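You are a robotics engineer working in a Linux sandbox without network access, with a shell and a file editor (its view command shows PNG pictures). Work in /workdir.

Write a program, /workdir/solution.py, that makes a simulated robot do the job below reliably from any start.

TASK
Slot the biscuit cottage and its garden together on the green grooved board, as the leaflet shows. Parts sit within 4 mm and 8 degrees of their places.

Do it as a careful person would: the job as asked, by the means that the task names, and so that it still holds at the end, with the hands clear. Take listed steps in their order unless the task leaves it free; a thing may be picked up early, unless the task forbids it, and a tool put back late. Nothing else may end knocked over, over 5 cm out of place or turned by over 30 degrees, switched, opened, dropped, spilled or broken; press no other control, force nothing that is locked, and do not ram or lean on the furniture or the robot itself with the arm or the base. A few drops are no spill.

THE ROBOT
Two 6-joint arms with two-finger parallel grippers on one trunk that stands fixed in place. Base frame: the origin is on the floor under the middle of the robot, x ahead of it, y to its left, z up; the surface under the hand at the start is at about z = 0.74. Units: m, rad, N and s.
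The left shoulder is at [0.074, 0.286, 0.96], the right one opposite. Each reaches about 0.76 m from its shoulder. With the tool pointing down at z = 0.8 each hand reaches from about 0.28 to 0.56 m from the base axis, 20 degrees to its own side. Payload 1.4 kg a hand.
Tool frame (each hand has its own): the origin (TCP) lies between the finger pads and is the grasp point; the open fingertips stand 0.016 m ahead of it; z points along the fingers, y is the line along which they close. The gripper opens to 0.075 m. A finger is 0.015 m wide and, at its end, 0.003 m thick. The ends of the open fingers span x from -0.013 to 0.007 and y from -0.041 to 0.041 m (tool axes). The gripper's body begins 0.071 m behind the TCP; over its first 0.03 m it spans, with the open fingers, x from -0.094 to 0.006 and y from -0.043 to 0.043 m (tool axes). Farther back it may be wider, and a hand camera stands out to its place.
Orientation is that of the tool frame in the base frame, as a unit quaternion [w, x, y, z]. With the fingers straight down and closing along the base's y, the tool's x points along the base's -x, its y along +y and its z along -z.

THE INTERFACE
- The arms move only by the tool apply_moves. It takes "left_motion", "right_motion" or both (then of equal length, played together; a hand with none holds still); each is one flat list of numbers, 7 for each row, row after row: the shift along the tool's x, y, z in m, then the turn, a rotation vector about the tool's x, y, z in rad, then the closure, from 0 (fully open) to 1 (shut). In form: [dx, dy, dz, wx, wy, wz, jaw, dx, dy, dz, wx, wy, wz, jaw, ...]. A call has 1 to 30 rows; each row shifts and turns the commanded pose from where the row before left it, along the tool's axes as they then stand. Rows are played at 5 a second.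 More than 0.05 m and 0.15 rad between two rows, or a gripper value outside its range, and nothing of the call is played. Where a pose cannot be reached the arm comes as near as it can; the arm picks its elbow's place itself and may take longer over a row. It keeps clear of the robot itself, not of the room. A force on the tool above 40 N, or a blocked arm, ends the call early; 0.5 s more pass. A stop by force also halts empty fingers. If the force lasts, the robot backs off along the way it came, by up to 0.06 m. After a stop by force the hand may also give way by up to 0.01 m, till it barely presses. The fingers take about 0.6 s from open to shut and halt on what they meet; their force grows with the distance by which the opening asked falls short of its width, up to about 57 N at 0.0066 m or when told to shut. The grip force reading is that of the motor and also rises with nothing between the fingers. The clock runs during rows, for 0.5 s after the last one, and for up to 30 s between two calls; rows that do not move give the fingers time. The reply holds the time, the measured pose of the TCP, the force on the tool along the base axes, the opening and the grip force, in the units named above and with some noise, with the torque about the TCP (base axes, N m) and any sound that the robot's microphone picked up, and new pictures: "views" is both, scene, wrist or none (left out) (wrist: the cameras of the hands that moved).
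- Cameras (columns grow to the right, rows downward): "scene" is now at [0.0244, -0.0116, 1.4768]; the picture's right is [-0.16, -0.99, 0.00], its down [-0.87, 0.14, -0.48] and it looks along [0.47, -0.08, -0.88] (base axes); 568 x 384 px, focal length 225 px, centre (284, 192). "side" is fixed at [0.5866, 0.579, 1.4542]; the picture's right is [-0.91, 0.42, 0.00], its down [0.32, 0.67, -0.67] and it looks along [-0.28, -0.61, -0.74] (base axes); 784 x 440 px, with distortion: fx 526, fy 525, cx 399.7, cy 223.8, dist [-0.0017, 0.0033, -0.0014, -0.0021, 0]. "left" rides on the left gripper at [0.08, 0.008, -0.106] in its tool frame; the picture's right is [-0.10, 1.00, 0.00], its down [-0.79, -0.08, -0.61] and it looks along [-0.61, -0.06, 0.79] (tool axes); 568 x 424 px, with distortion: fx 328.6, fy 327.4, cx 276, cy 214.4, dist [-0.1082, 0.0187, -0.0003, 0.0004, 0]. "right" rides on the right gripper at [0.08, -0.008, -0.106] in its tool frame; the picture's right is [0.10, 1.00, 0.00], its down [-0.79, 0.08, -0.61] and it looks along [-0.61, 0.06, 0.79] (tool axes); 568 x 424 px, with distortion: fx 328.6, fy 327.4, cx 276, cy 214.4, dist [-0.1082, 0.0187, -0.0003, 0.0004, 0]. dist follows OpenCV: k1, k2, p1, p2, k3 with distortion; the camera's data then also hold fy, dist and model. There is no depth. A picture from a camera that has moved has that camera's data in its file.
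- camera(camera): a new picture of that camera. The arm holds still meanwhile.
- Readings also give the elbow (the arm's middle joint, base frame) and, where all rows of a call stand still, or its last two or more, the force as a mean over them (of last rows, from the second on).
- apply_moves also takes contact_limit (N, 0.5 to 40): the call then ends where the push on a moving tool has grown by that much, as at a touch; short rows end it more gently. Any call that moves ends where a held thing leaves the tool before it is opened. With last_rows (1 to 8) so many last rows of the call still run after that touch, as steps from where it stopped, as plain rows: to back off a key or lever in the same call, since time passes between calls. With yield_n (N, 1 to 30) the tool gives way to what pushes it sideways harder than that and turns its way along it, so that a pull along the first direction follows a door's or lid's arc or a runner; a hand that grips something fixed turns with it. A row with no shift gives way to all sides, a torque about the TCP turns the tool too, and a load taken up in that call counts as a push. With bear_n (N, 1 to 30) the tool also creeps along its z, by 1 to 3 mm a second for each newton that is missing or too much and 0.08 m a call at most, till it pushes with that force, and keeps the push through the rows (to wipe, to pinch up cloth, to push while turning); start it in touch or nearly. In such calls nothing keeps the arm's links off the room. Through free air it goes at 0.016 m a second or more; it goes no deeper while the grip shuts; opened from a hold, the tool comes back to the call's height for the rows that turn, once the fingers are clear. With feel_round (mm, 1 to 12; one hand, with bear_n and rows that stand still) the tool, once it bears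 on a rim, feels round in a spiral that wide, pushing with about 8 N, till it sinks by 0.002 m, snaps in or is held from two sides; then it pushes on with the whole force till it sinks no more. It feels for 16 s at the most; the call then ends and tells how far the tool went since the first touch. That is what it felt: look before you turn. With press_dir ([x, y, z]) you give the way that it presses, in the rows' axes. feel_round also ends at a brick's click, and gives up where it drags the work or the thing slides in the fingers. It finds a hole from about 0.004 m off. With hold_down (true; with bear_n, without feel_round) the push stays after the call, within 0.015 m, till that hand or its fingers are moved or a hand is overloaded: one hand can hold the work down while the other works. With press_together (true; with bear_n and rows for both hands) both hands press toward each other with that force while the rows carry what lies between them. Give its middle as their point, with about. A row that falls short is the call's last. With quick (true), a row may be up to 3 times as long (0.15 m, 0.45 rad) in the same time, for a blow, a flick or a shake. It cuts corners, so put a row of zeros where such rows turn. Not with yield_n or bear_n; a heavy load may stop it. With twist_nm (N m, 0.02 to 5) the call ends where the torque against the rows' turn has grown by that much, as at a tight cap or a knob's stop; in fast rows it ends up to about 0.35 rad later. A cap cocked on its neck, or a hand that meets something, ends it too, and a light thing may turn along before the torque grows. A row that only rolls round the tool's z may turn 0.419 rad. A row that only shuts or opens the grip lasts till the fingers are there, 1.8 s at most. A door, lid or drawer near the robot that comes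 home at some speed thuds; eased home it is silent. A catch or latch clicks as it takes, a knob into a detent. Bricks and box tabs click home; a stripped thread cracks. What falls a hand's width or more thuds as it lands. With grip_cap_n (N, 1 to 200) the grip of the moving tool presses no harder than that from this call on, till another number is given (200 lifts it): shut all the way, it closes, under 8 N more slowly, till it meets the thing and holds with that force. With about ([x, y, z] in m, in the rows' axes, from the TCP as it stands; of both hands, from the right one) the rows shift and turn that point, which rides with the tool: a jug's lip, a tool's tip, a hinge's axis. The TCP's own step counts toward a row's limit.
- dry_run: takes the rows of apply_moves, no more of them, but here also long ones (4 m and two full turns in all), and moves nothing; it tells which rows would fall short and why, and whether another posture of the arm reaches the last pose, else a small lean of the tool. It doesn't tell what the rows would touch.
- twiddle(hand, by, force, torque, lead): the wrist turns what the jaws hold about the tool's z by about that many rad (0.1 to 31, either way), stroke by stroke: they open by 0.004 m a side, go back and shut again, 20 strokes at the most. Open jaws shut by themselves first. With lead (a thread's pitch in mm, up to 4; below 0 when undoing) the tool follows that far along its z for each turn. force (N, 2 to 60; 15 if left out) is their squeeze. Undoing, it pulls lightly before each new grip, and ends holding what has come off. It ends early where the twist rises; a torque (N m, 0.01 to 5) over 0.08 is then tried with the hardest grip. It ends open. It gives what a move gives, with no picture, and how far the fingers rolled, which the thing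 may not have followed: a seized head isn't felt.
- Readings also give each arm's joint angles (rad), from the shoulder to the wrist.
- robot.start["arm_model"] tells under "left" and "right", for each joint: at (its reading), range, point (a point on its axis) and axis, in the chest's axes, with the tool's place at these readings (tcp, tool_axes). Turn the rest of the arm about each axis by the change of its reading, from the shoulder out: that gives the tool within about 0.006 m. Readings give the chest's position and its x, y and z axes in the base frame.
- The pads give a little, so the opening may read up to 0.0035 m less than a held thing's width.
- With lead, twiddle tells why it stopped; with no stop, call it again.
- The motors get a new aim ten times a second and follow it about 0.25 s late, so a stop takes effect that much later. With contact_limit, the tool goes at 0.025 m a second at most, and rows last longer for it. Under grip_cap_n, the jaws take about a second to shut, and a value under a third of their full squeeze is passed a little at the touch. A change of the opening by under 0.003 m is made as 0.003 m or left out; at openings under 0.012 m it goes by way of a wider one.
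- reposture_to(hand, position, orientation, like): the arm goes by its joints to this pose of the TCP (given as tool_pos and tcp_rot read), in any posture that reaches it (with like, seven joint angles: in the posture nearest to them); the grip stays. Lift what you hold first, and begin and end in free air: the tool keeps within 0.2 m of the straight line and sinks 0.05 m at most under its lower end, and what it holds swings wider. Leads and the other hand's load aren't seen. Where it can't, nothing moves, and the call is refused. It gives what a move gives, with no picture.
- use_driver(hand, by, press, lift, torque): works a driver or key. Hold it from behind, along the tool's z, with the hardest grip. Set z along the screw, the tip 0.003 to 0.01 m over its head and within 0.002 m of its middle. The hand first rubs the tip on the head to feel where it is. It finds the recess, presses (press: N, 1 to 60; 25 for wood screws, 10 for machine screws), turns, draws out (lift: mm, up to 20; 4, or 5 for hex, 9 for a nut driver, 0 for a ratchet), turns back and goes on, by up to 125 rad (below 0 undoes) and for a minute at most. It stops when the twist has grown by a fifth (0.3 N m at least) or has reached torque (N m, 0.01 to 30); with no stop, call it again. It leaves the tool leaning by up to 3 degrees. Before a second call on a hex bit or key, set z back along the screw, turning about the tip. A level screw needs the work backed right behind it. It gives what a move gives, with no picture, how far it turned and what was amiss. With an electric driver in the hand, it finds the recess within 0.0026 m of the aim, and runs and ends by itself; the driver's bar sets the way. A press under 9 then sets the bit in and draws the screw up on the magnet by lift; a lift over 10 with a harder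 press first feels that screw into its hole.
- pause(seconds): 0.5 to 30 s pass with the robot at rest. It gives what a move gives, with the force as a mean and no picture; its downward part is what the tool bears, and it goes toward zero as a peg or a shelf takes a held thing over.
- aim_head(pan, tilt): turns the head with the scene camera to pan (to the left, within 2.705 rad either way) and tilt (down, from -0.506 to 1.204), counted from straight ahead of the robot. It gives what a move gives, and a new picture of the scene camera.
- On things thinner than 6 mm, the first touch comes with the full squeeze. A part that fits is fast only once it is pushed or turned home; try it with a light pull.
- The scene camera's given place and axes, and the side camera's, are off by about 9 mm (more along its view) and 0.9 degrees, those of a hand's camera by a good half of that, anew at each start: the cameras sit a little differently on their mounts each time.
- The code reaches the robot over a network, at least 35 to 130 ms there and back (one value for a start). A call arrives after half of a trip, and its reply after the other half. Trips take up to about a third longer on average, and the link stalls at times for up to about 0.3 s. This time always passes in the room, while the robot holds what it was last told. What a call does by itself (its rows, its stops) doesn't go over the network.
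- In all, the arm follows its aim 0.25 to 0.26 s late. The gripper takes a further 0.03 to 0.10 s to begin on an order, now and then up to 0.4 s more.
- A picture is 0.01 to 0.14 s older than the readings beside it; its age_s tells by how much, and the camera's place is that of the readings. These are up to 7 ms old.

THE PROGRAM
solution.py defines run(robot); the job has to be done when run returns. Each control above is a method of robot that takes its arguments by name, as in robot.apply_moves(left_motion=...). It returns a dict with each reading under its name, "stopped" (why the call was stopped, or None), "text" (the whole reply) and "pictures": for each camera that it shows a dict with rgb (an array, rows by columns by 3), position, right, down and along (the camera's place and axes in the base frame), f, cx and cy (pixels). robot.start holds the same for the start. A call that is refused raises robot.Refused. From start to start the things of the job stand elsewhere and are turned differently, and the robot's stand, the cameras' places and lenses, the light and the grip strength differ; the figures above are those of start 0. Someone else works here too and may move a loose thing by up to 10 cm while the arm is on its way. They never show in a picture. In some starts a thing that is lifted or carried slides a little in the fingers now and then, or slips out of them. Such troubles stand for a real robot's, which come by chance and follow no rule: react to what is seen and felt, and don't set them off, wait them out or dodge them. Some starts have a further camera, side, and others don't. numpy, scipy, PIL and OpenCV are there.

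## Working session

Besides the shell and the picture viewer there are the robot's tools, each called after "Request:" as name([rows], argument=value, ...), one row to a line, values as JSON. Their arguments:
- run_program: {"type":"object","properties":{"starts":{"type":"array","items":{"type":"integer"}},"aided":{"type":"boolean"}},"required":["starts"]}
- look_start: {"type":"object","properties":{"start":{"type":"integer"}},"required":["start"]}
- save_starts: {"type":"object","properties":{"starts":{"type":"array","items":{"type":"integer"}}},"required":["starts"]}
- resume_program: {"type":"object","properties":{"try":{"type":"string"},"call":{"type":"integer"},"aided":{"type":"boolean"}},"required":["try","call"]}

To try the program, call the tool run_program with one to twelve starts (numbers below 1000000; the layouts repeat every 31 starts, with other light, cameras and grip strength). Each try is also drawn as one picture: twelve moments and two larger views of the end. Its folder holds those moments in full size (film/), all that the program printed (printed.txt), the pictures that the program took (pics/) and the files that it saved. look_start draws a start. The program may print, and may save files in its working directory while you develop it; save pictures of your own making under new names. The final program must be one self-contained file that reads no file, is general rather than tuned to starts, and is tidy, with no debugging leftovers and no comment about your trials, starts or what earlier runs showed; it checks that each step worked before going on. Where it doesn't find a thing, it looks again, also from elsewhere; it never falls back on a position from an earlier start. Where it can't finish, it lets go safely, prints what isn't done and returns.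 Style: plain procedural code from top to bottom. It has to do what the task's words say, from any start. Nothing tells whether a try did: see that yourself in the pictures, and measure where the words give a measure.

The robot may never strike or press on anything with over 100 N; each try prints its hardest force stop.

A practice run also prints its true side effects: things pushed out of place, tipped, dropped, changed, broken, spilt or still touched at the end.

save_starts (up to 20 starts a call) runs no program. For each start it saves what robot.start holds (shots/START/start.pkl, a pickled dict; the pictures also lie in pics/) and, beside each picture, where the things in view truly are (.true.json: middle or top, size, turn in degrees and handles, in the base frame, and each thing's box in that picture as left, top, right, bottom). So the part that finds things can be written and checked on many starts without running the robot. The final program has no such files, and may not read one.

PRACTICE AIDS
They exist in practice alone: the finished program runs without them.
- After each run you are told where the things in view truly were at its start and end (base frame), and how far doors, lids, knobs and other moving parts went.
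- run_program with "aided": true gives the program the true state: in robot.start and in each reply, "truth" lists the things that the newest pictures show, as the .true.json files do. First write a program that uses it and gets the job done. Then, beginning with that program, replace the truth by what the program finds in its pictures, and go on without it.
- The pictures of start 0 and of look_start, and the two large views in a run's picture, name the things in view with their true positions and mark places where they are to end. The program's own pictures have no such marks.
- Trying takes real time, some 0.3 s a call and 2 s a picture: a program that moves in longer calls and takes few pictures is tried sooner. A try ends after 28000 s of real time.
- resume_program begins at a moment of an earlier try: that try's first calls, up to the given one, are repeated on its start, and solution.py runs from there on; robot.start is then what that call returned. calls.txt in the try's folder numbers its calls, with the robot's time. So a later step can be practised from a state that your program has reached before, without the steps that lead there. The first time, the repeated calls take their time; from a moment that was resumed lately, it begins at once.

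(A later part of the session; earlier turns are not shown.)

View /workdir/v/o.png

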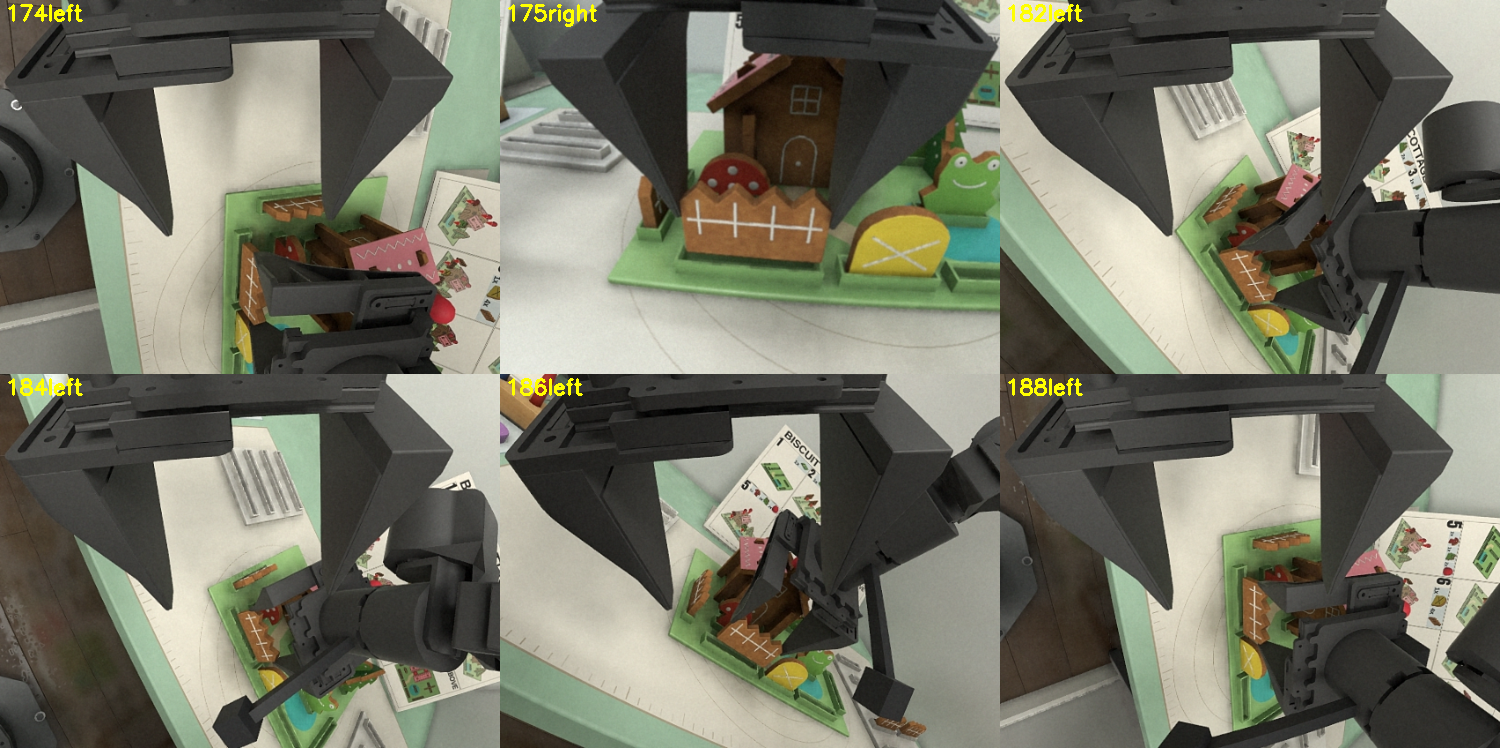

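```bash
cd /workdir; python3 - <<'E'
import re,glob,numpy as np,collections
for d in sorted(glob.glob('runs/07[23]_*')):
    S=collections.defaultdict(list)
    for m in re.finditer(r'pic \d+ (left|right) ([a-z ]+?)(?: \d)? (0\.\d+|1\.0) rel',open(d+'/dev.txt').read()):
        S[m[2]].append(float(m[3]))
    print(d[5:],' '.join('%s %.2f'%(k[:5],np.median(S[k])) for k in ('board','garden rack','wall','gable','roof','frog','gate','fence','gumdrop') if S[k]))
E
sed -n 1,25p src/f_world.py
```

```text
072_start150 board 0.74 garde 0.77 wall 0.66 gable 0.73 roof 0.89 frog 0.42 gumdr 0.94
072_start151 board 0.76 garde 0.78 wall 0.64 gable 0.78 roof 0.87 frog 0.45 gate 0.67 fence 0.74 gumdr 0.71
072_start152 board 0.71 garde 0.70 wall 0.73 gable 0.62 roof 0.90 frog 0.36 gate 0.52 fence 0.74 gumdr 0.96
072_start153 board 0.65 garde 0.68 wall 0.69 gable 0.64 roof 0.80 frog 0.54 gate 0.60 fence 0.60 gumdr 0.97
072_start154 board 0.72 garde 0.73 wall 0.72 gable 0.75 roof 0.92 frog 0.59 gate 0.75 fence 0.60 gumdr 0.82
072_start155 board 0.65 garde 0.64 wall 0.72 gable 0.59 roof 0.61 frog 0.50 gate 0.66 fence 0.57 gumdr 0.84
072_start156 board 0.73 garde 0.73 wall 0.67 gable 0.82 roof 0.87 frog 0.48 gate 0.74 fence 0.21 gumdr 0.77
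072_start157 board 0.77 garde 0.83 wall 0.77 gable 0.64 roof 0.54 gumdr 0.70
073_start150 board 0.71 garde 0.74 wall 0.65 gable 0.72 roof 0.90 frog 0.43 gate 0.78 fence 0.68 gumdr 0.83
073_start156 board 0.77 garde 0.69 wall 0.66 gable 0.79 roof 0.84 frog 0.65 gate 0.54 fence 0.78 gumdr 0.75
073_start157 board 0.72 garde 0.76 wall 0.71 gable 0.61 roof 0.88 frog 0.65 gate 0.79 fence 0.71 gumdr 0.92
073_start158 board 0.71 garde 0.74 wall 0.74 gable 0.77 roof 0.89 frog 0.41 gate 0.49 fence 0.78 gumdr 0.78
073_start159 board 0.64 garde 0.70 wall 0.71 gable 0.66 roof 0.88 frog 0.63 gate 0.67 fence 0.44 gumdr 0.89
073_start160 board 0.71 garde 0.77 wall 0.67 gable 0.68 roof 0.95 frog 0.62 gate 0.53 fence 0.68 gumdr 0.91
073_start161 board 0.71 garde 0.68 wall 0.68 gable 0.69 roof 0.90 frog 0.57 gate 0.92 fence 0.57 gumdr 0.85
073_start162 board 0.68 garde 0.78 wall 0.65 gable 0.64 roof 0.83 frog 0.52 gate 0.46 fence 0.41 gumdr 0.90
# ---------------------------------------------------------------- what is where (a Kalman filter)
# Each thing (shoulders and cameras too) has a pose in its parent's frame and six unknowns: the error
# of that pose. Each arm has twelve more: the lasting errors of its joint readings, and their play.

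def spread(x, y, z, roll, pitch, yaw):
    """A covariance from uncertainties in mm and degrees."""
    return np.diag(np.square([x * MM, y * MM, z * MM, roll * DEG, pitch * DEG, yaw * DEG]))


def on_table(shift_mm, turn_deg):
    return spread(shift_mm, shift_mm, 0.01, 0.01, 0.01, turn_deg)


JOINT_ERROR, JOINT_PLAY, TOOL_ERROR = 0.045, 0.0025, 4 * MM
SHOULDER_ERROR = spread(15, 15, 15, 1e-4, 1e-4, 1e-4)
MOUNT_ERROR = spread(3, 4, 6, 0.35, 0.35, 0.35)
HEAD_ERROR = spread(8, 8, 10, 0.7, 0.7, 0.7)
FIT_ERROR = spread(0.15, 0.15, 0.15, 0.07, 0.07, 0.07)
EDGE_ON_ERROR = spread(3, 0, 3, 0, 3, 0)
SIZE_ERROR = 0.003
GROOVE_PLAY = spread(0.8, 0.4, 0.15, 0.5, 0.15, 0.4)
GOOD_SHARE, CLEARLY_BETTER = 0.45, 1.28
ENOUGH = (0.7, 0.5, 0.0)
```

```bash
cd /workdir && ls && wc -l src/*.py
```

```text
__pycache__
armcal.pkl
armcal.py
armcal2.py
boardba.py
boardfit.py
brief.py
core.py
core_old.py
dev2.py
dev3.py
devlib.py
devrun.py
devw.py
dr.sh
e1.py
e2.py
ed.py
fake.py
fakerun.py
fallback1.py
fallback2.py
fing0.py
kin.py
kinfit.py
layout.json
lib0.py
mk.sh
mkdrop.py
pics
pl.sh
plantest.py
rackba.py
reach0.py
rect0.py
rect1.py
res.py
runs
shots
sm.sh
sol_dev.py
sol_drop.py
solution.py
src
src_old
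src_v1
src_v10
src_v11
src_v12
src_v13
src_v2
src_v3
src_v4
src_v5
src_v6
src_v7
src_v8
src_v9
start0
t.py
t2.py
top.py
v
    60 src/a_head.py
   152 src/b_solids.py
    73 src/c_shapes.py
    84 src/d_arm.py
   169 src/e_vision.py
   203 src/f_world.py
   366 src/g_plan.py
   220 src/h_move.py
   368 src/i_look.py
   419 src/j_job.py
    91 src/k_run.py
  2205 total
```

```bash
cd /workdir && cat src/h_move.py
```

```text
# ---------------------------------------------------------------- moving

PARK = {hand: joints_for(SHOULDER[hand], shift(0.33, y, 1.15) @ turn(y=-1.0) @ DOWN)
        for hand, y in zip(HANDS, (0.33, -0.31))}
LEVERS = np.array([0.5, 0.5, 0.45, 0.3, 0.22, 0.13])
MOST_LEAD, ARM_ROOM = 14 * MM, 22 * MM


def as_read(world, hand, joints):
    """The pose that the tool reads when the joints truly stand at these angles."""
    return links_at(SHOULDER[hand], joints - joint_bias(world, hand))[-1]


def lead_of(world, hand):
    """How far the commanded pose lies from where the tool has come to rest, in the tool's axes."""
    return to_six(inv(read_pose(world["reading"], hand)) @ world["aim"][hand])


def slackness(world, hand):
    """How many times farther than usual the tool trails its command, now that the arm is stretched so far."""
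    return max(1.0, (np.linalg.norm((pose_of(world, hand) - SHOULDER[hand])[:2, 3]) / 0.46) ** 2)


def between(start, end, step):
    six = to_six(inv(start) @ end)
    count = int(np.ceil(max(np.linalg.norm(six[:3]) / step, np.linalg.norm(six[3:]) / min(0.145, 5 * step), 1)))
    return [start @ from_six(six * (i + 1) / count) for i in range(count)]


def play(world, hand, aims, step=0.03, **options):
    """Leads the commanded pose through these aims and lets the arm come to rest; False where it was cut short.

    After that, both arms are commanded to somewhere near where they read."""
    poses = [world["aim"][hand]]
    for aim in aims:
        poses += between(poses[-1], aim, step)
    rows = [[*to_six(inv(a) @ b), world["jaw"][hand]] for a, b in zip(poses, poses[1:] + poses[-1:])]
    for first in range(0, len(rows), 30):
        reply = world["robot"].apply_moves(**{hand + "_motion": np.ravel(rows[first:first + 30]).tolist()}, **options)
        take_reading(world, reply)
        if reply["stopped"] or "out of reach" in reply["text"]:
            world["aim"], world["adrift"] = {each: read_pose(reply, each) for each in HANDS}, set(HANDS)
            return False
    world["aim"][hand] = poses[-1]
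    return True


def set_opening(world, hand, opening):
    world["jaw"][hand] = float(np.clip(1 - opening / FULL_OPENING, 0, 1))


def shortened(vector, most):
    return vector * min(1, most / (np.linalg.norm(vector) + 1e-9))


def arms_apart(world, hand, joints):
    """How far this arm, at these joint angles, is from the other one: as the arms truly stand or as they read."""
    stands = {hand: joints, other(hand): true_joints(world, other(hand))}
    true = [arm_bodies(shoulder_of(world, each), stands[each], FULL_OPENING) for each in HANDS]
    read = [arm_bodies(SHOULDER[each], stands[each] - joint_bias(world, each), FULL_OPENING) for each in HANDS]
    return min(cKDTree(skin_of(left)).query(skin_of(right), distance_upper_bound=0.1)[0].min()
               for left, right in (true, read))


def make_way(world, hand, joints, wanted=ARM_ROOM):
    """Parks the other hand, if it is empty and this arm would come nearer than wanted; False if it is still in the way."""
    if arms_apart(world, hand, joints) >= wanted:
        return True
    if not children(world, other(hand)):
        park(world, other(hand))
    return arms_apart(world, hand, joints) >= ARM_ROOM


def glide(world, hand, goal, step=6 * MM):
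    """Goes straight to this tool pose, keeping the lead that the joints' friction needs but no more."""
    make_way(world, hand, joints_for(shoulder_of(world, hand), goal))
    lead, axes = lead_of(world, hand), read_pose(world["reading"], hand)[:3, :3]
    ahead, slack = axes @ lead[:3], slackness(world, hand)
    ahead = np.r_[shortened(ahead[:2], 4.5 * MM * np.sqrt(slack)), shortened(ahead[2:], 7 * MM * slack)]
    lead = np.r_[ahead @ axes, shortened(lead[3:], 1.5 * DEG)]
    joints = np.clip(joints_for(shoulder_of(world, hand), goal) - joint_bias(world, hand), JOINT_LOW, JOINT_HIGH)
    return play(world, hand, [links_at(SHOULDER[hand], joints)[-1] @ from_six(lead)], step)


def reach(world, hand, goal, tolerance, tries=4):
    """Glides to this tool pose until the readings agree; False if it is held up.

    The tolerance is one length, or three in the tool's axes."""
    for _ in range(tries):
        miss = to_six(inv(goal) @ pose_of(world, hand))
        if (np.abs(miss[:3]) < tolerance).all() and np.abs(miss[3:]).max() < 1.5 * DEG:
            break
        if not glide(world, hand, goal) or np.linalg.norm(lead_of(world, hand)[:3]) > MOST_LEAD * slackness(world, hand):
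            return False
    return True


def relax(world, hand):
    """Takes the push off the tool."""
    play(world, hand, [read_pose(world["reading"], hand)])


def sway(world, hand, first, second):
    """Leads the tool twice round the ellipse with these half axes, while its push stays."""
    points = [np.sin(angle) * first + np.cos(angle) * second for angle in np.arange(25) * np.pi / 6]
    return play(world, hand, [shift(*point) @ world["aim"][hand] for point in points] + [world["aim"][hand]])


def lifted(shoulder, joints, height):
    """The joints with the tool raised by this much, and drawn in as far as the reach demands."""
    tool = links_at(shoulder, joints)[-1]
    inward = unit((shoulder - tool)[:3, 3] * (1, 1, 0))
    for back in np.arange(0, 0.17, 0.02) if height else ():
        joints = joints_for(shoulder, shift(*(UP * height + inward * back)) @ tool)
        joints = np.clip(joints, JOINT_LOW + 0.12, JOINT_HIGH - 0.12)
        if joints[2] > 0.65:
            break
    return joints


def joint_line(start, end, step):
    count = int(np.ceil(np.linalg.norm((end - start) * LEVERS) / step + 1e-6))
    return [start + (end - start) * (i + 1) / count for i in range(count)]


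def room_along(world, around, hand, start, end, opening, floor):
    """The least room round the arm and what it holds on this line of joints; it stops looking below floor."""
    held = carry(inv(pose_of(world, hand)), np.r_[np.zeros((0, 3)), *(
        skin_of(bodies_of(world, [name]))[::4] for name in children(world, hand))])
    room, line = FAR, joint_line(start, end, 0.022)
    for joints in line[::4] + line[2::4] + line[1::2]:
        room = min(room, arm_gap(world, around, hand, joints, opening, held, 2))
        if room <= floor:
            break
    return room


def find_path(world, hand, goal, opening, arms):
    """Up, across and down again, no higher than it takes: the corners in joints, and the room they leave.

    An arm that starts close by the other one may pass it that closely."""
    around, shoulder, ends = surroundings(world, children(world, hand), arms), shoulder_of(world, hand), []
    apart = (around["arm"].query(skin_of(arm_now(world, hand)))[0] - ARM_PADS).min()
    around["arm margin"] = np.clip(apart - 10 * MM, 8 * MM, around["arm margin"])
    for joints in (true_joints(world, hand), goal):
        floor = min(room_along(world, around, hand, joints, joints, opening, -1), 8 * MM) - 3 * MM
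        vias = {height: lifted(shoulder, joints, height) for height in (0, 0.025, 0.05, 0.085, 0.12, 0.17)}
        ends.append([])
        for height, via in vias.items():
            if room_along(world, around, hand, ends[-1][-1][1] if ends[-1] else via, via, opening, floor) <= floor:
                break
            ends[-1].append((height, via))
    paths = [(a + b, [first, last]) for a, first in ends[0] for b, last in ends[1]]
    paths += [(1 + a + b, [first, PARK[hand], last]) for a, first in ends[0][-2:] for b, last in ends[1][-2:]]
    first, last = (end[-1][1] for end in ends)
    for number, mix in enumerate(world["random"].random((48, 7))):
        via = lifted(shoulder, first + (last - first) * mix[:6], 0.01 + 0.2 * mix[6])
        paths.append((2 + number // 16, [first, via, last]))
    best, most = None, 0.0
    for effort, vias in sorted(paths, key=lambda path: path[0]):
        if most > (28 if effort < 2 else 14 if effort < 3 else 5) * MM:
            break
        room = FAR
        for a, b in zip(vias, vias[1:]):
            room = min(room, room_along(world, around, hand, a, b, opening, most + 2 * MM)) if room > most + 2 * MM else 0
        if room > most + 2 * MM:
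            best, most = vias + [goal], room
    return best, most


def travel(world, hand, goal, opening=None):
    """Takes the arm through free air to these joint angles; an empty other hand makes way if need be.

    The fingers narrow to the opening before they set out, or widen to it once they are there."""
    width = min(opening or FULL_OPENING, world["reading"][hand + "_grip_width"])
    if hand in world["adrift"] and goal is not PARK[hand]:
        park(world, hand)
    if not (goal is PARK[hand] or make_way(world, hand, goal, 60 * MM) or park(world, hand) and make_way(world, hand, goal)):
        return False
    path, room = find_path(world, hand, goal, width, arm_now(world, other(hand)))
    if room < 20 * MM and goal is not PARK[hand] and not children(world, other(hand)) and not parked(world, other(hand)):
        park(world, other(hand)) or park(world, hand) and park(world, other(hand))
        path, room = find_path(world, hand, goal, width, arm_now(world, other(hand)))
    if room < 5 * MM:
        return False
    line = [true_joints(world, hand)]
    for corner, step in zip(path, (0.025, *[0.05] * (len(path) - 2), 0.02)):
        if np.abs(corner - line[-1]).max() > 1e-3:
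            line += joint_line(line[-1], corner, step) + [corner]
    if opening == width:
        set_opening(world, hand, opening)
    arrived = play(world, hand, [world["aim"][hand]] + [as_read(world, hand, joints) for joints in line[1:]], 0.048)
    if arrived and opening and opening > width + MM:
        set_opening(world, hand, opening)
        play(world, hand, [])
    return arrived


def parked(world, hand):
    return np.abs(true_joints(world, hand) - PARK[hand]).max() < 0.15


def park(world, hand):
    """Draws a hand back and there, in free air, states its commanded pose anew if that is no longer known exactly."""
    if not (parked(world, hand) or travel(world, hand, PARK[hand])):
        return False
    if hand in world["adrift"]:
        robot, aim = world["robot"], world["aim"][hand]
        with suppress(robot.Refused):
            take_reading(world, robot.reposture_to(
                hand=hand, position=aim[:3, 3].tolist(), like=list(world["reading"][hand + "_joint angles"]),
                orientation=np.roll(Rotation.from_matrix(aim[:3, :3]).as_quat(), 1).tolist()))
            world["adrift"].remove(hand)
    return True


def park_both(world):
    """Draws both hands back, whichever of them is in the other's way."""
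    for hand in HANDS + HANDS[:1]:
        park(world, hand)
```

```bash
cd /workdir && cat src/j_job.py
```

```text
# ---------------------------------------------------------------- taking and setting parts

IN_HAND = spread(1.5, 0.6, 1.5, 0.6, 2, 0.6)
SLIDES = (spread(4, 0.3, 4, 0.5, 6, 0.5), spread(10, 0.5, 10, 2, 18, 2))
PRESSED = spread(0.7, 0.2, 0.7, 0.4, 4, 0.4)
THIN, PINCH = 12 * MM, 6.85 * MM


def jostle(world, plate):
    """Allows for a loose plate having shifted a little under a part."""
    if plate:
        loosen(world, plate, on_table(0.7, 0.4))


def standoff(world, hand, name, tool, opening):
    """The pose, just clear of the part, from which the fingers slide straight onto it at this tool pose."""
    shoulder, around = shoulder_of(world, hand), surroundings(world, [name])
    part, out = cKDTree(skin_of(bodies_of(world, [name]))), way_out(pose_of(world, name))
    if opening < THIN + 14 * MM:
        out = unit(out - (out @ tool[:3, 1]) * tool[:3, 1])
    options = [(-np.inf, shift(*out * 0.02) @ tool)]
    for way in (out, unit(out - tool[:3, 2]), -tool[:3, 2]):
        room = 12 * MM
        for far in np.arange(0.02, 0.11, 0.01):
            pose = shift(*way * far) @ tool
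            if strain(world, hand, pose) == np.inf:
                break
            joints = joints_for(shoulder, pose)
            room = min(room, arm_gap(world, around, hand, joints, opening))
            clear = min(part.query(skin_of(arm_bodies(shoulder, joints, 0)[:2]))[0].min(), 18 * MM)
            options.append((room + clear - far / 20, pose))
    return max(options, key=lambda option: option[0])[1]


def zero_jaws(world, hand):
    """Shuts the empty fingers in free air, so that they next open by whole millimetres."""
    if park(world, hand):
        set_opening(world, hand, 0)
        play(world, hand, [], grip_cap_n=200)


def squeeze(world, hand, grip, kind):
    """Shuts the fingers gently: to a capped force or, on a biscuit's faces, where a cap is overshot, to a set opening.

    The jaws go by whole steps from where they were last shut and make up any rest with a jerk;
    so that opening lies just over one of these steps."""
    if grip["width"] < THIN:
        set_opening(world, hand, PINCH)
        play(world, hand, [world["aim"][hand]] * 4, grip_cap_n=200)
        return
    set_opening(world, hand, 0)
    for _ in range(4):
        width = world["reading"][hand + "_grip_width"]
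        play(world, hand, [world["aim"][hand]], grip_cap_n=4 if kind == "gumdrop" else 10)
        if width - world["reading"][hand + "_grip_width"] < MM:
            break


def holding(world, hand, grip):
    width, force = (world["reading"][hand + key] for key in ("_grip_width", "_gripper_force"))
    return -5 * MM < width - grip["width"] < 4 * MM and (force > 1.5 or grip["width"] > THIN)


def still_there(world, hand, name):
    """Looks at a thing once more before this hand goes down to it, if need be with the other hand too."""
    return (fits(track(world, look(world, hand), name, NUDGED))
            or watch(world, other(hand), showing(world, name))
            and fits(track(world, look(world, other(hand)), name, NUDGED)))


def take(world, plan):
    """Looks for the part once more, grips it and lifts it out of its seat; True if the hand then holds it."""
    hand, grip, name = plan["hand"], plan["grip"], plan["pick"]["name"]
    kind, group = world["things"][name]["kind"], world["things"][name]["parent"] or name
    opening, tool = opening_for(grip, 8 * MM), plan["pick"]["likeness"] @ grip["tool"]
    if grip["width"] < THIN:
        zero_jaws(world, hand)
    planned = pose_of(world, name) @ tool
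    away = standoff(world, hand, name, planned, opening) @ inv(planned)
    if not travel(world, hand, joints_for(shoulder_of(world, hand), away @ planned), opening):
        return False
    if not still_there(world, hand, group):
        seek(world, group)
        return False
    goal = pose_of(world, name) @ tool
    if np.linalg.norm(to_six(inv(planned) @ goal) * (1, 1, 1, 0.1, 0.1, 0.1)) > 12 * MM:
        return False
    arrived = (reach(world, hand, away @ goal, np.array([3, 1.2, 6]) * MM)
               and reach(world, hand, shift(*away[:3, 3] * 0.35) @ goal, np.array([3, 1.2, 4]) * MM, 2)
               and reach(world, hand, goal, np.array([2, 1, 1.5]) * MM, 3))
    if arrived:
        squeeze(world, hand, grip, kind)
    if not (arrived and holding(world, hand, grip)):
        set_opening(world, hand, opening)
        relax(world, hand)
        reach(world, hand, away @ goal, 6 * MM)
        if not inspect(world, name):
            seek(world, name)
        return False
    out = way_out(pose_of(world, name))
    off = to_six(inv(goal) @ pose_of(world, hand)) * (1, 0, 1, 0, 1, 0)
    world["things"][name].update(parent=hand, local=inv(grip["tool"] @ turn(x=-grip["skew"]) @ from_six(off)))
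    reset_unknowns(world, name, own_axes(world, name, IN_HAND))
    jostle(world, plan["pick"]["parent"])
    reach(world, hand, shift(*out * (plan["pick"]["entry"] + HOVER + 4 * MM)) @ pose_of(world, hand), 4 * MM)
    return True


def target_of(world, seat):
    """The pose in which a part is let go in this seat."""
    return pose_of(world, seat["parent"]) @ seat["local"] @ seat["tilt"] @ seat["likeness"]


def offset_from(world, name, target, way):
    """How high the part is above the target pose, and the most that a point near its foot is aside of it."""
    skin = SKINS[world["things"][name]["kind"]]
    points = skin[skin[:, 2] < 30 * MM][::7]
    off = carry(pose_of(world, name), points) - carry(target, points)
    return (off @ way).mean(), np.linalg.norm(off - np.outer(off @ way, way), axis=1).max()


def line_up(world, hand, name, seat, way):
    """Brings the held part to rest just above its seat, checking each step by camera; True if it is then in line."""
    for _ in range(8):
        height, aside = offset_from(world, name, target_of(world, seat), way)
        if aside < 0.9 * MM and height < seat["entry"] + 8 * MM:
            return True
        hover = shift(*way * np.clip(height - MM, seat["entry"] + 4 * MM, seat["entry"] + 7 * MM))
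        if not glide(world, hand, hover @ target_of(world, seat) @ inv(world["things"][name]["local"])):
            return False
        if seat["parent"]:
            track(world, look(world, hand), seat["parent"])
    return offset_from(world, name, target_of(world, seat), way)[1] < 2.5 * MM


def lower(world, hand, name, seat, way):
    """Feeds the held part in step by step; True once it is down.

    Where slots or holes catch, it is raised and centred, or swayed under a light push. On a groove's rim
    that would only tip it in the fingers."""
    target = target_of(world, seat)
    goal = target @ inv(world["things"][name]["local"])
    height, centrings, sways = offset_from(world, name, target, way)[0], 0, 0
    while height > 1.2 * MM:
        step = min(5.5 * MM, height + 2 * MM)
        if not glide(world, hand, shift(*way * (height - step)) @ goal, 4 * MM):
            return False
        before, (height, aside) = height, offset_from(world, name, target, way)
        push = -way @ pose_of(world, hand)[:3, :3] @ lead_of(world, hand)[:3]
        if before - height < 0.4 * step and push > 6 * MM * slackness(world, hand):
            if height < 3 * MM:
                break
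            if seat["entry"] <= RAIL * MM or sways == 2:
                return False
            if aside > 1.7 * MM and centrings <= sways:
                centrings += 1
                relax(world, hand)
                reach(world, hand, shift(*way * (height + 3 * MM)) @ goal, MM, 3)
            elif aside < 5 * MM:
                sways += 1
                sway(world, hand, target[:3, 0] * (3.5 + sways) * MM, np.cross(way, target[:3, 0]) * 4 * MM)
            else:
                return False
            height = offset_from(world, name, target, way)[0]
    return True


def look_at_held(world, cameras, name, group, slacks):
    """Measures the held part against what it goes into; tells whether the cameras saw the one, and the other."""
    part_seen = group_seen = False
    for camera in cameras:
        view = look(world, camera)
        group_seen |= group is None or fits(track(world, view, group, NUDGED))
        part_seen |= fits(track(world, view, name, () if part_seen else slacks))
    return part_seen, group_seen


def has_stayed(world, name, seat, camera):
    """Checks that a part sits where it was let go; it takes views from three sides to tell that it does not."""
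    kind, local = world["things"][name]["kind"], seat["local"] @ seat["likeness"]
    for needed in (GOOD_SHARE, 0.6, 0.6):
        put(world, name, kind, seat["parent"], local, SETTLED if seat["parent"] else own_axes(world, name, on_table(3, 2)))
        share = confirm(world, look(world, camera), name)
        seated = seat["parent"] is None or sits_at(world, name, pose_of(world, seat["parent"]) @ local)
        if seated and (share or 0) >= needed:
            return True
        unlike = pose_of(world, camera + " camera")[:3, 3]
        camera = next((hand for hand in (other(camera), camera)
                       if watch(world, hand, [name], (0.2, 0.3), (25, 75), unlike)), camera)
    return fits(share) or inspect(world, name) or seek(world, name)


def let_go(world, hand, grip, name, seat, camera):
    """Opens the fingers, draws them clear and looks at the part."""
    opening = opening_for(grip, 4 * MM)
    set_opening(world, hand, opening)
    play(world, hand, [], grip_cap_n=200)
    let_go_at = seat["local"] @ (np.eye(4) if seat["parent"] else seat["tilt"]) @ seat["likeness"]
    put(world, name, world["things"][name]["kind"], seat["parent"], let_go_at, SETTLED)
    jostle(world, seat["parent"])
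    reach(world, hand, standoff(world, hand, name, pose_of(world, hand), opening), 6 * MM, 2)
    has_stayed(world, name, seat, camera)


def set_in(world, hand, grip, name, seat):
    """Carries the held part to a seat, feeds it in and lets go once it is seen to be down; False if it never is."""
    group, way = seat["parent"], way_out(pose_of(world, seat["parent"]) @ seat["local"])
    hover = shift(*way * (seat["entry"] + HOVER + 3 * MM)) @ target_of(world, seat) @ grip["tool"]
    if not travel(world, hand, joints_for(shoulder_of(world, hand), hover)):
        return False
    cameras, misses, near = [hand], 0, 4 * MM if group else 9 * MM
    for _ in range(4):
        if not holding(world, hand, grip):
            return False
        unlike = pose_of(world, cameras[0] + " camera")[:3, 3]
        cameras = [other(hand)] * watch(world, other(hand), [name], unlike=unlike) + [hand]
        part_seen, group_seen = look_at_held(world, cameras, name, group, SLIDES)
        misses += not group_seen
        if misses == 2:
            seek(world, group)
            return False
        if np.linalg.norm(to_six(world["things"][name]["local"] @ grip["tool"]) * (1, 1, 1, 0.06, 0.06, 0.06)) > 12 * MM:
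            return False
        if not (part_seen and group_seen and (line_up(world, hand, name, seat, way) or not group)):
            continue
        down = lower(world, hand, name, seat, way)
        relax(world, hand)
        jostle(world, group)
        loosen(world, name, own_axes(world, name, PRESSED))
        if holding(world, hand, grip) and (down or offset_from(world, name, target_of(world, seat), way)[0] < near + 2 * MM):
            if not look_at_held(world, cameras[:1], name, group, ())[0]:
                look_at_held(world, cameras, name, group, SLIDES)
            height, aside = offset_from(world, name, target_of(world, seat), way)
            if height < near + 0.5 * MM and aside < near:
                let_go(world, hand, grip, name, seat, cameras[0])
                return True
        rise = seat["entry"] + HOVER + 3 * MM - offset_from(world, name, target_of(world, seat), way)[0]
        reach(world, hand, shift(*way * rise) @ pose_of(world, hand), 4 * MM, 2)
    return False


def station_for_held(world, hand, grip, name, seats):
    return best_station(world, {None: surroundings(world, [name])}, hand,
                        stations(world, hand, grip, world["things"][name]["kind"], seats), opening_for(grip, 4 * MM), np.inf)


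def deliver(world, plan):
    """Sets the held part in one of its seats or, failing that, anywhere it can wait; True if it got to its seat.

    A part that slips from the fingers is looked for in the seat under it, else all over the table."""
    hand, name, seat = plan["hand"], plan["pick"]["name"], plan["place"]
    kind = world["things"][name]["kind"]
    for attempt in range(9):
        if not holding(world, hand, plan["grip"]):
            break
        grip = dict(plan["grip"], tool=inv(world["things"][name]["local"]))
        seats = plan["targets"] if attempt < 4 else waiting_seats(world, kind) if attempt < 7 else dumping_seats(world, name)
        station = station_for_held(world, hand, grip, name, seats)
        seat = station or seat
        if station and set_in(world, hand, grip, name, station):
            return attempt < 4
    if not holding(world, hand, plan["grip"]):
        under = [each for each in (seat, plan["pick"]) if each["parent"] and np.linalg.norm(
            (target_of(world, each) - pose_of(world, name))[:3, 3] * (1, 1, 0.2)) < 0.02]
        if under:
            let_go(world, hand, plan["grip"], name, under[0], other(hand))
        else:
            set_opening(world, hand, opening_for(plan["grip"], 4 * MM))
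            relax(world, hand)
            seek(world, name)
    return False


# ---------------------------------------------------------------- sliding things into reach

RAKE_OPENING = {"board": 2 * MM, "roof": 66 * MM, "gumdrop": 8 * MM}
RAKE_SLACK = {"board": 6 * MM, "roof": 3 * MM, "gumdrop": 6 * MM}
SLIDE_LENGTHS = {"board": (0.04, 0.08), "roof": (0.05, 0.08), "gumdrop": (0.04, 0.07, 0.11, 0.15, 0.2)}
MOST_DRAWN, AWKWARD, HOPELESS = 0.045, 2.5, 10


def rake_options(kind, axis):
    """Where in a thing's frame the fingertips can slide it along this axis: behind a rail of the board, in a
    roof's two holes, or low down behind a gumdrop. Each option is a tool pose and its cost."""
    fingers = skin_of([{"pose": shift(y=side * RAKE_OPENING[kind] / 2), "solids": FINGERS[side]} for side in (-1, 1)])
    across, ball = np.cross(UP, axis), kind == "gumdrop"
    for lean, tilt, heading in product(np.arange(-50, 51, 10) if ball else np.arange(-30, 31, 15),
                                       np.arange(-70, 71, 5) if ball else [0], (0, 90, 180, 270)):
        tool = (turn(*across * lean * DEG) @ turn(*axis * tilt * DEG)
                @ turn(z=np.arctan2(axis[1], axis[0]) + heading * DEG) @ DOWN)
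        cost, tips = (lean ** 2 + tilt ** 2) * DEG ** 2, carry(tool, fingers)
        floor = tips[:, 2].min()
        tips = tips[tips[:, 2] < floor + {"board": 9, "roof": 1, "gumdrop": 20}[kind] * MM]
        ahead = tips @ axis + ball * np.interp((tips[:, 2] - floor) / MM + 3, *GUMDROP.T[::-1]) * MM
        touch = tips[ahead > ahead.max() - 2 * MM].mean(0)
        front = axis * ahead.max() + across * (touch @ across) + UP * floor
        if kind == "board":
            for rail in SHAPES["board"][1:1 + len(BOARD_GROOVES)]:
                low, high = np.sort(carry(rail["frame"], rail["box"]), 0)
                point = np.clip(-axis, low + 7 * MM * np.abs(across), high - 7 * MM * np.abs(across))
                behind = point + 2.5 * MM * UP - RAKE_SLACK[kind] * axis
                yield shift(*behind - front) @ tool, cost + abs(point @ across) / 0.02
        elif kind == "roof" and abs(tool[0, 1]) > 0.99:
            yield shift(*3 * MM * UP - front) @ tool, cost
        elif ball and touch[2] - floor < 14 * MM and touch @ tool[:3, 2] > 0:
            yield shift(*3 * MM * UP - RAKE_SLACK[kind] * axis - front) @ tool, cost + heading % 180 / 200


def above(tool):
    return shift(z=0.014) @ tool @ shift(z=-0.025)


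def plan_rake(world, name, axis, distance):
    """Each hand and tool pose, in the thing's frame, with the room to slide it so far along this axis; best first."""
    kind, pose, options = world["things"][name]["kind"], pose_of(world, name), []
    with_it, without_it = surroundings(world, []), surroundings(world, [name, *children(world, name)])
    stroke = [shift(*axis * far) for far in np.arange(distance + RAKE_SLACK[kind], 0, -0.02)]
    for (tool, cost), hand in product(rake_options(kind, axis), HANDS):
        effort = max(strain(world, hand, pose @ each) for each in (tool, stroke[0] @ tool, above(tool)))
        options.append((cost + effort, hand, tool))
    for cost, hand, tool in sorted(options, key=lambda option: option[0]):
        shoulder = shoulder_of(world, hand)
        checks = [(above(tool), with_it, 6 * MM), (tool, without_it if kind == "roof" else with_it, MM)]
        if cost < np.inf and all(arm_gap(world, around, hand, joints_for(shoulder, pose @ each), RAKE_OPENING[kind]) > least
                                 for each, around, least in checks + [(step @ tool, without_it, 2 * MM) for step in stroke]):
            yield hand, tool


def rake(world, name, axis, distance):
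    """Slides a thing along one of its own axes with the fingertips and looks where it went; False if no hand gets there."""
    kind, planned = world["things"][name]["kind"], pose_of(world, name)
    for hand, tool in islice(plan_rake(world, name, axis, distance), 4):
        if travel(world, hand, joints_for(shoulder_of(world, hand), planned @ above(tool)), RAKE_OPENING[kind]):
            break
    else:
        return False
    if not still_there(world, hand, name):
        return seek(world, name)
    pose = pose_of(world, name)
    way, start = pose[:3, :3] @ axis, pose @ tool
    if (np.linalg.norm((pose - planned)[:3, 3]) < 8 * MM and reach(world, hand, shift(z=0.014) @ start, 1.5 * MM)
            and reach(world, hand, start, 1.2 * MM, 2)):
        for far in np.linspace(0, distance + RAKE_SLACK[kind], int(distance / 0.025) + 3)[1:]:
            lag = glide(world, hand, shift(*way * far) @ start, 4 * MM) and far - (pose_of(world, hand) - start)[:3, 3] @ way
            if not lag or lag > 0.025:
                break
        else:
            play(world, hand, [shift(*way * lag) @ world["aim"][hand]], 4 * MM)
    moved = way * max((pose_of(world, hand) - start)[:3, 3] @ way - RAKE_SLACK[kind], 0)
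    relax(world, hand)
    world["drawn"] += moved * (name == "board")
    lay_down(world, name, shift(*moved) @ pose)
    for clear in (shift(*0.012 * UP - 4 * MM * way) @ pose_of(world, hand), shift(*moved) @ pose @ above(tool)):
        glide(world, hand, clear)
    return still_there(world, hand, name) or seek(world, name)


def free_slides(world, name):
    """The straight slides of a thing that bump into nothing and that a hand can do, as axis and distance.

    Those that end most in the open come first."""
    kind, pose, group = world["things"][name]["kind"], pose_of(world, name), [name, *children(world, name)]
    skin, around, slides = skin_of(bodies_of(world, group))[::5], surroundings(world, group), []
    least = min(gap(around, skin, np.zeros(len(skin))) - MM, 4 * MM)
    if kind == "gumdrop":
        axes = [turn(z=angle)[:3, 0] @ pose[:3, :3] for angle in np.arange(0, 360, 5) * DEG]
    else:
        axes = [turn(z=angle)[:3, 0].round() for angle in np.arange(0, 360, 90) * DEG]
    for number, axis in enumerate(axes):
        for distance in SLIDE_LENGTHS[kind]:
            swept = np.concatenate([skin + pose[:3, :3] @ axis * far for far in np.arange(distance, 0, -0.01)])
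            end = carry(pose, axis * distance)
            if end[0] < min(world["front"] + 0.03, pose[0, 3]) or gap(around, swept, np.zeros(len(swept))) < least:
                break
            crowding = max(0.07 - around["things"].query(end)[0], 0) + 2 * max(0.06 - end[1] + world["wall"], 0)
            slides.append((crowding + abs(end[0] - 0.35) / 4 + distance / 6, number, distance))
    possible = cache(lambda number, distance: any(plan_rake(world, name, axes[number], distance)))
    return ((axes[number], distance) for _, number, distance in sorted(slides)
            if possible(number, 0.0) and possible(number, distance))


def hardship(world, kind, sources, targets):
    """The cost of the best move between these seats, up to a limit."""
    plan = plan_move(world, kind, sources, targets)
    return min(plan["cost"], HOPELESS) if plan else HOPELESS


def ease_reach(world, kind, names, place):
    """Slides a part that is hard to pick up, or else the board, to where the hands do better; False if nothing helps."""
    targets, sources = seats_for(kind, place), seats_of(world, names)
    loose = [name for name in names if kind in RAKE_OPENING and world["things"][name]["parent"] is None]
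    picking = hardship(world, kind, sources, sources) if loose else 0
    stuck = picking > DETOUR
    for name in [*loose, "board"] if picking == HOPELESS else loose if stuck else ["board"]:
        thing, options = world["things"][name], []
        home = thing["local"]
        for axis, distance in chain([(UP, 0.0)], islice(free_slides(world, name), 8)):
            thing["local"] = home @ shift(*axis * distance)
            sources = seats_of(world, [name] if name in loose else names)
            hard_end = sources if stuck else targets
            cost = min(hardship(world, kind, sources, targets), hardship(world, kind, hard_end, hard_end) + 2 * DETOUR)
            thing["local"] = home
            too_far = name == "board" and np.linalg.norm(world["drawn"] + home[:3, :3] @ axis * distance) > MOST_DRAWN
            options.append((cost + (0.7 + too_far if distance else 0), axis, distance))
            if stuck and cost < 1:
                break
        for cost, axis, distance in sorted(options[1:], key=lambda option: option[0]):
            if cost < options[0][0] and rake(world, name, axis, distance):
                return True
    return False


def return_board(world):
    """Slides the board back to within a few centimetres of where it was, as long as that makes headway."""
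    away = np.inf
    while MOST_DRAWN < np.linalg.norm(world["drawn"]) < away - 5 * MM:
        drawn, away = world["drawn"] @ pose_of(world, "board")[:3, :3], np.linalg.norm(world["drawn"])
        axis = -np.sign(drawn) * (np.abs(drawn) == np.abs(drawn).max())
        rake(world, "board", axis, min(abs(drawn @ axis) - 0.02, 0.07))
```

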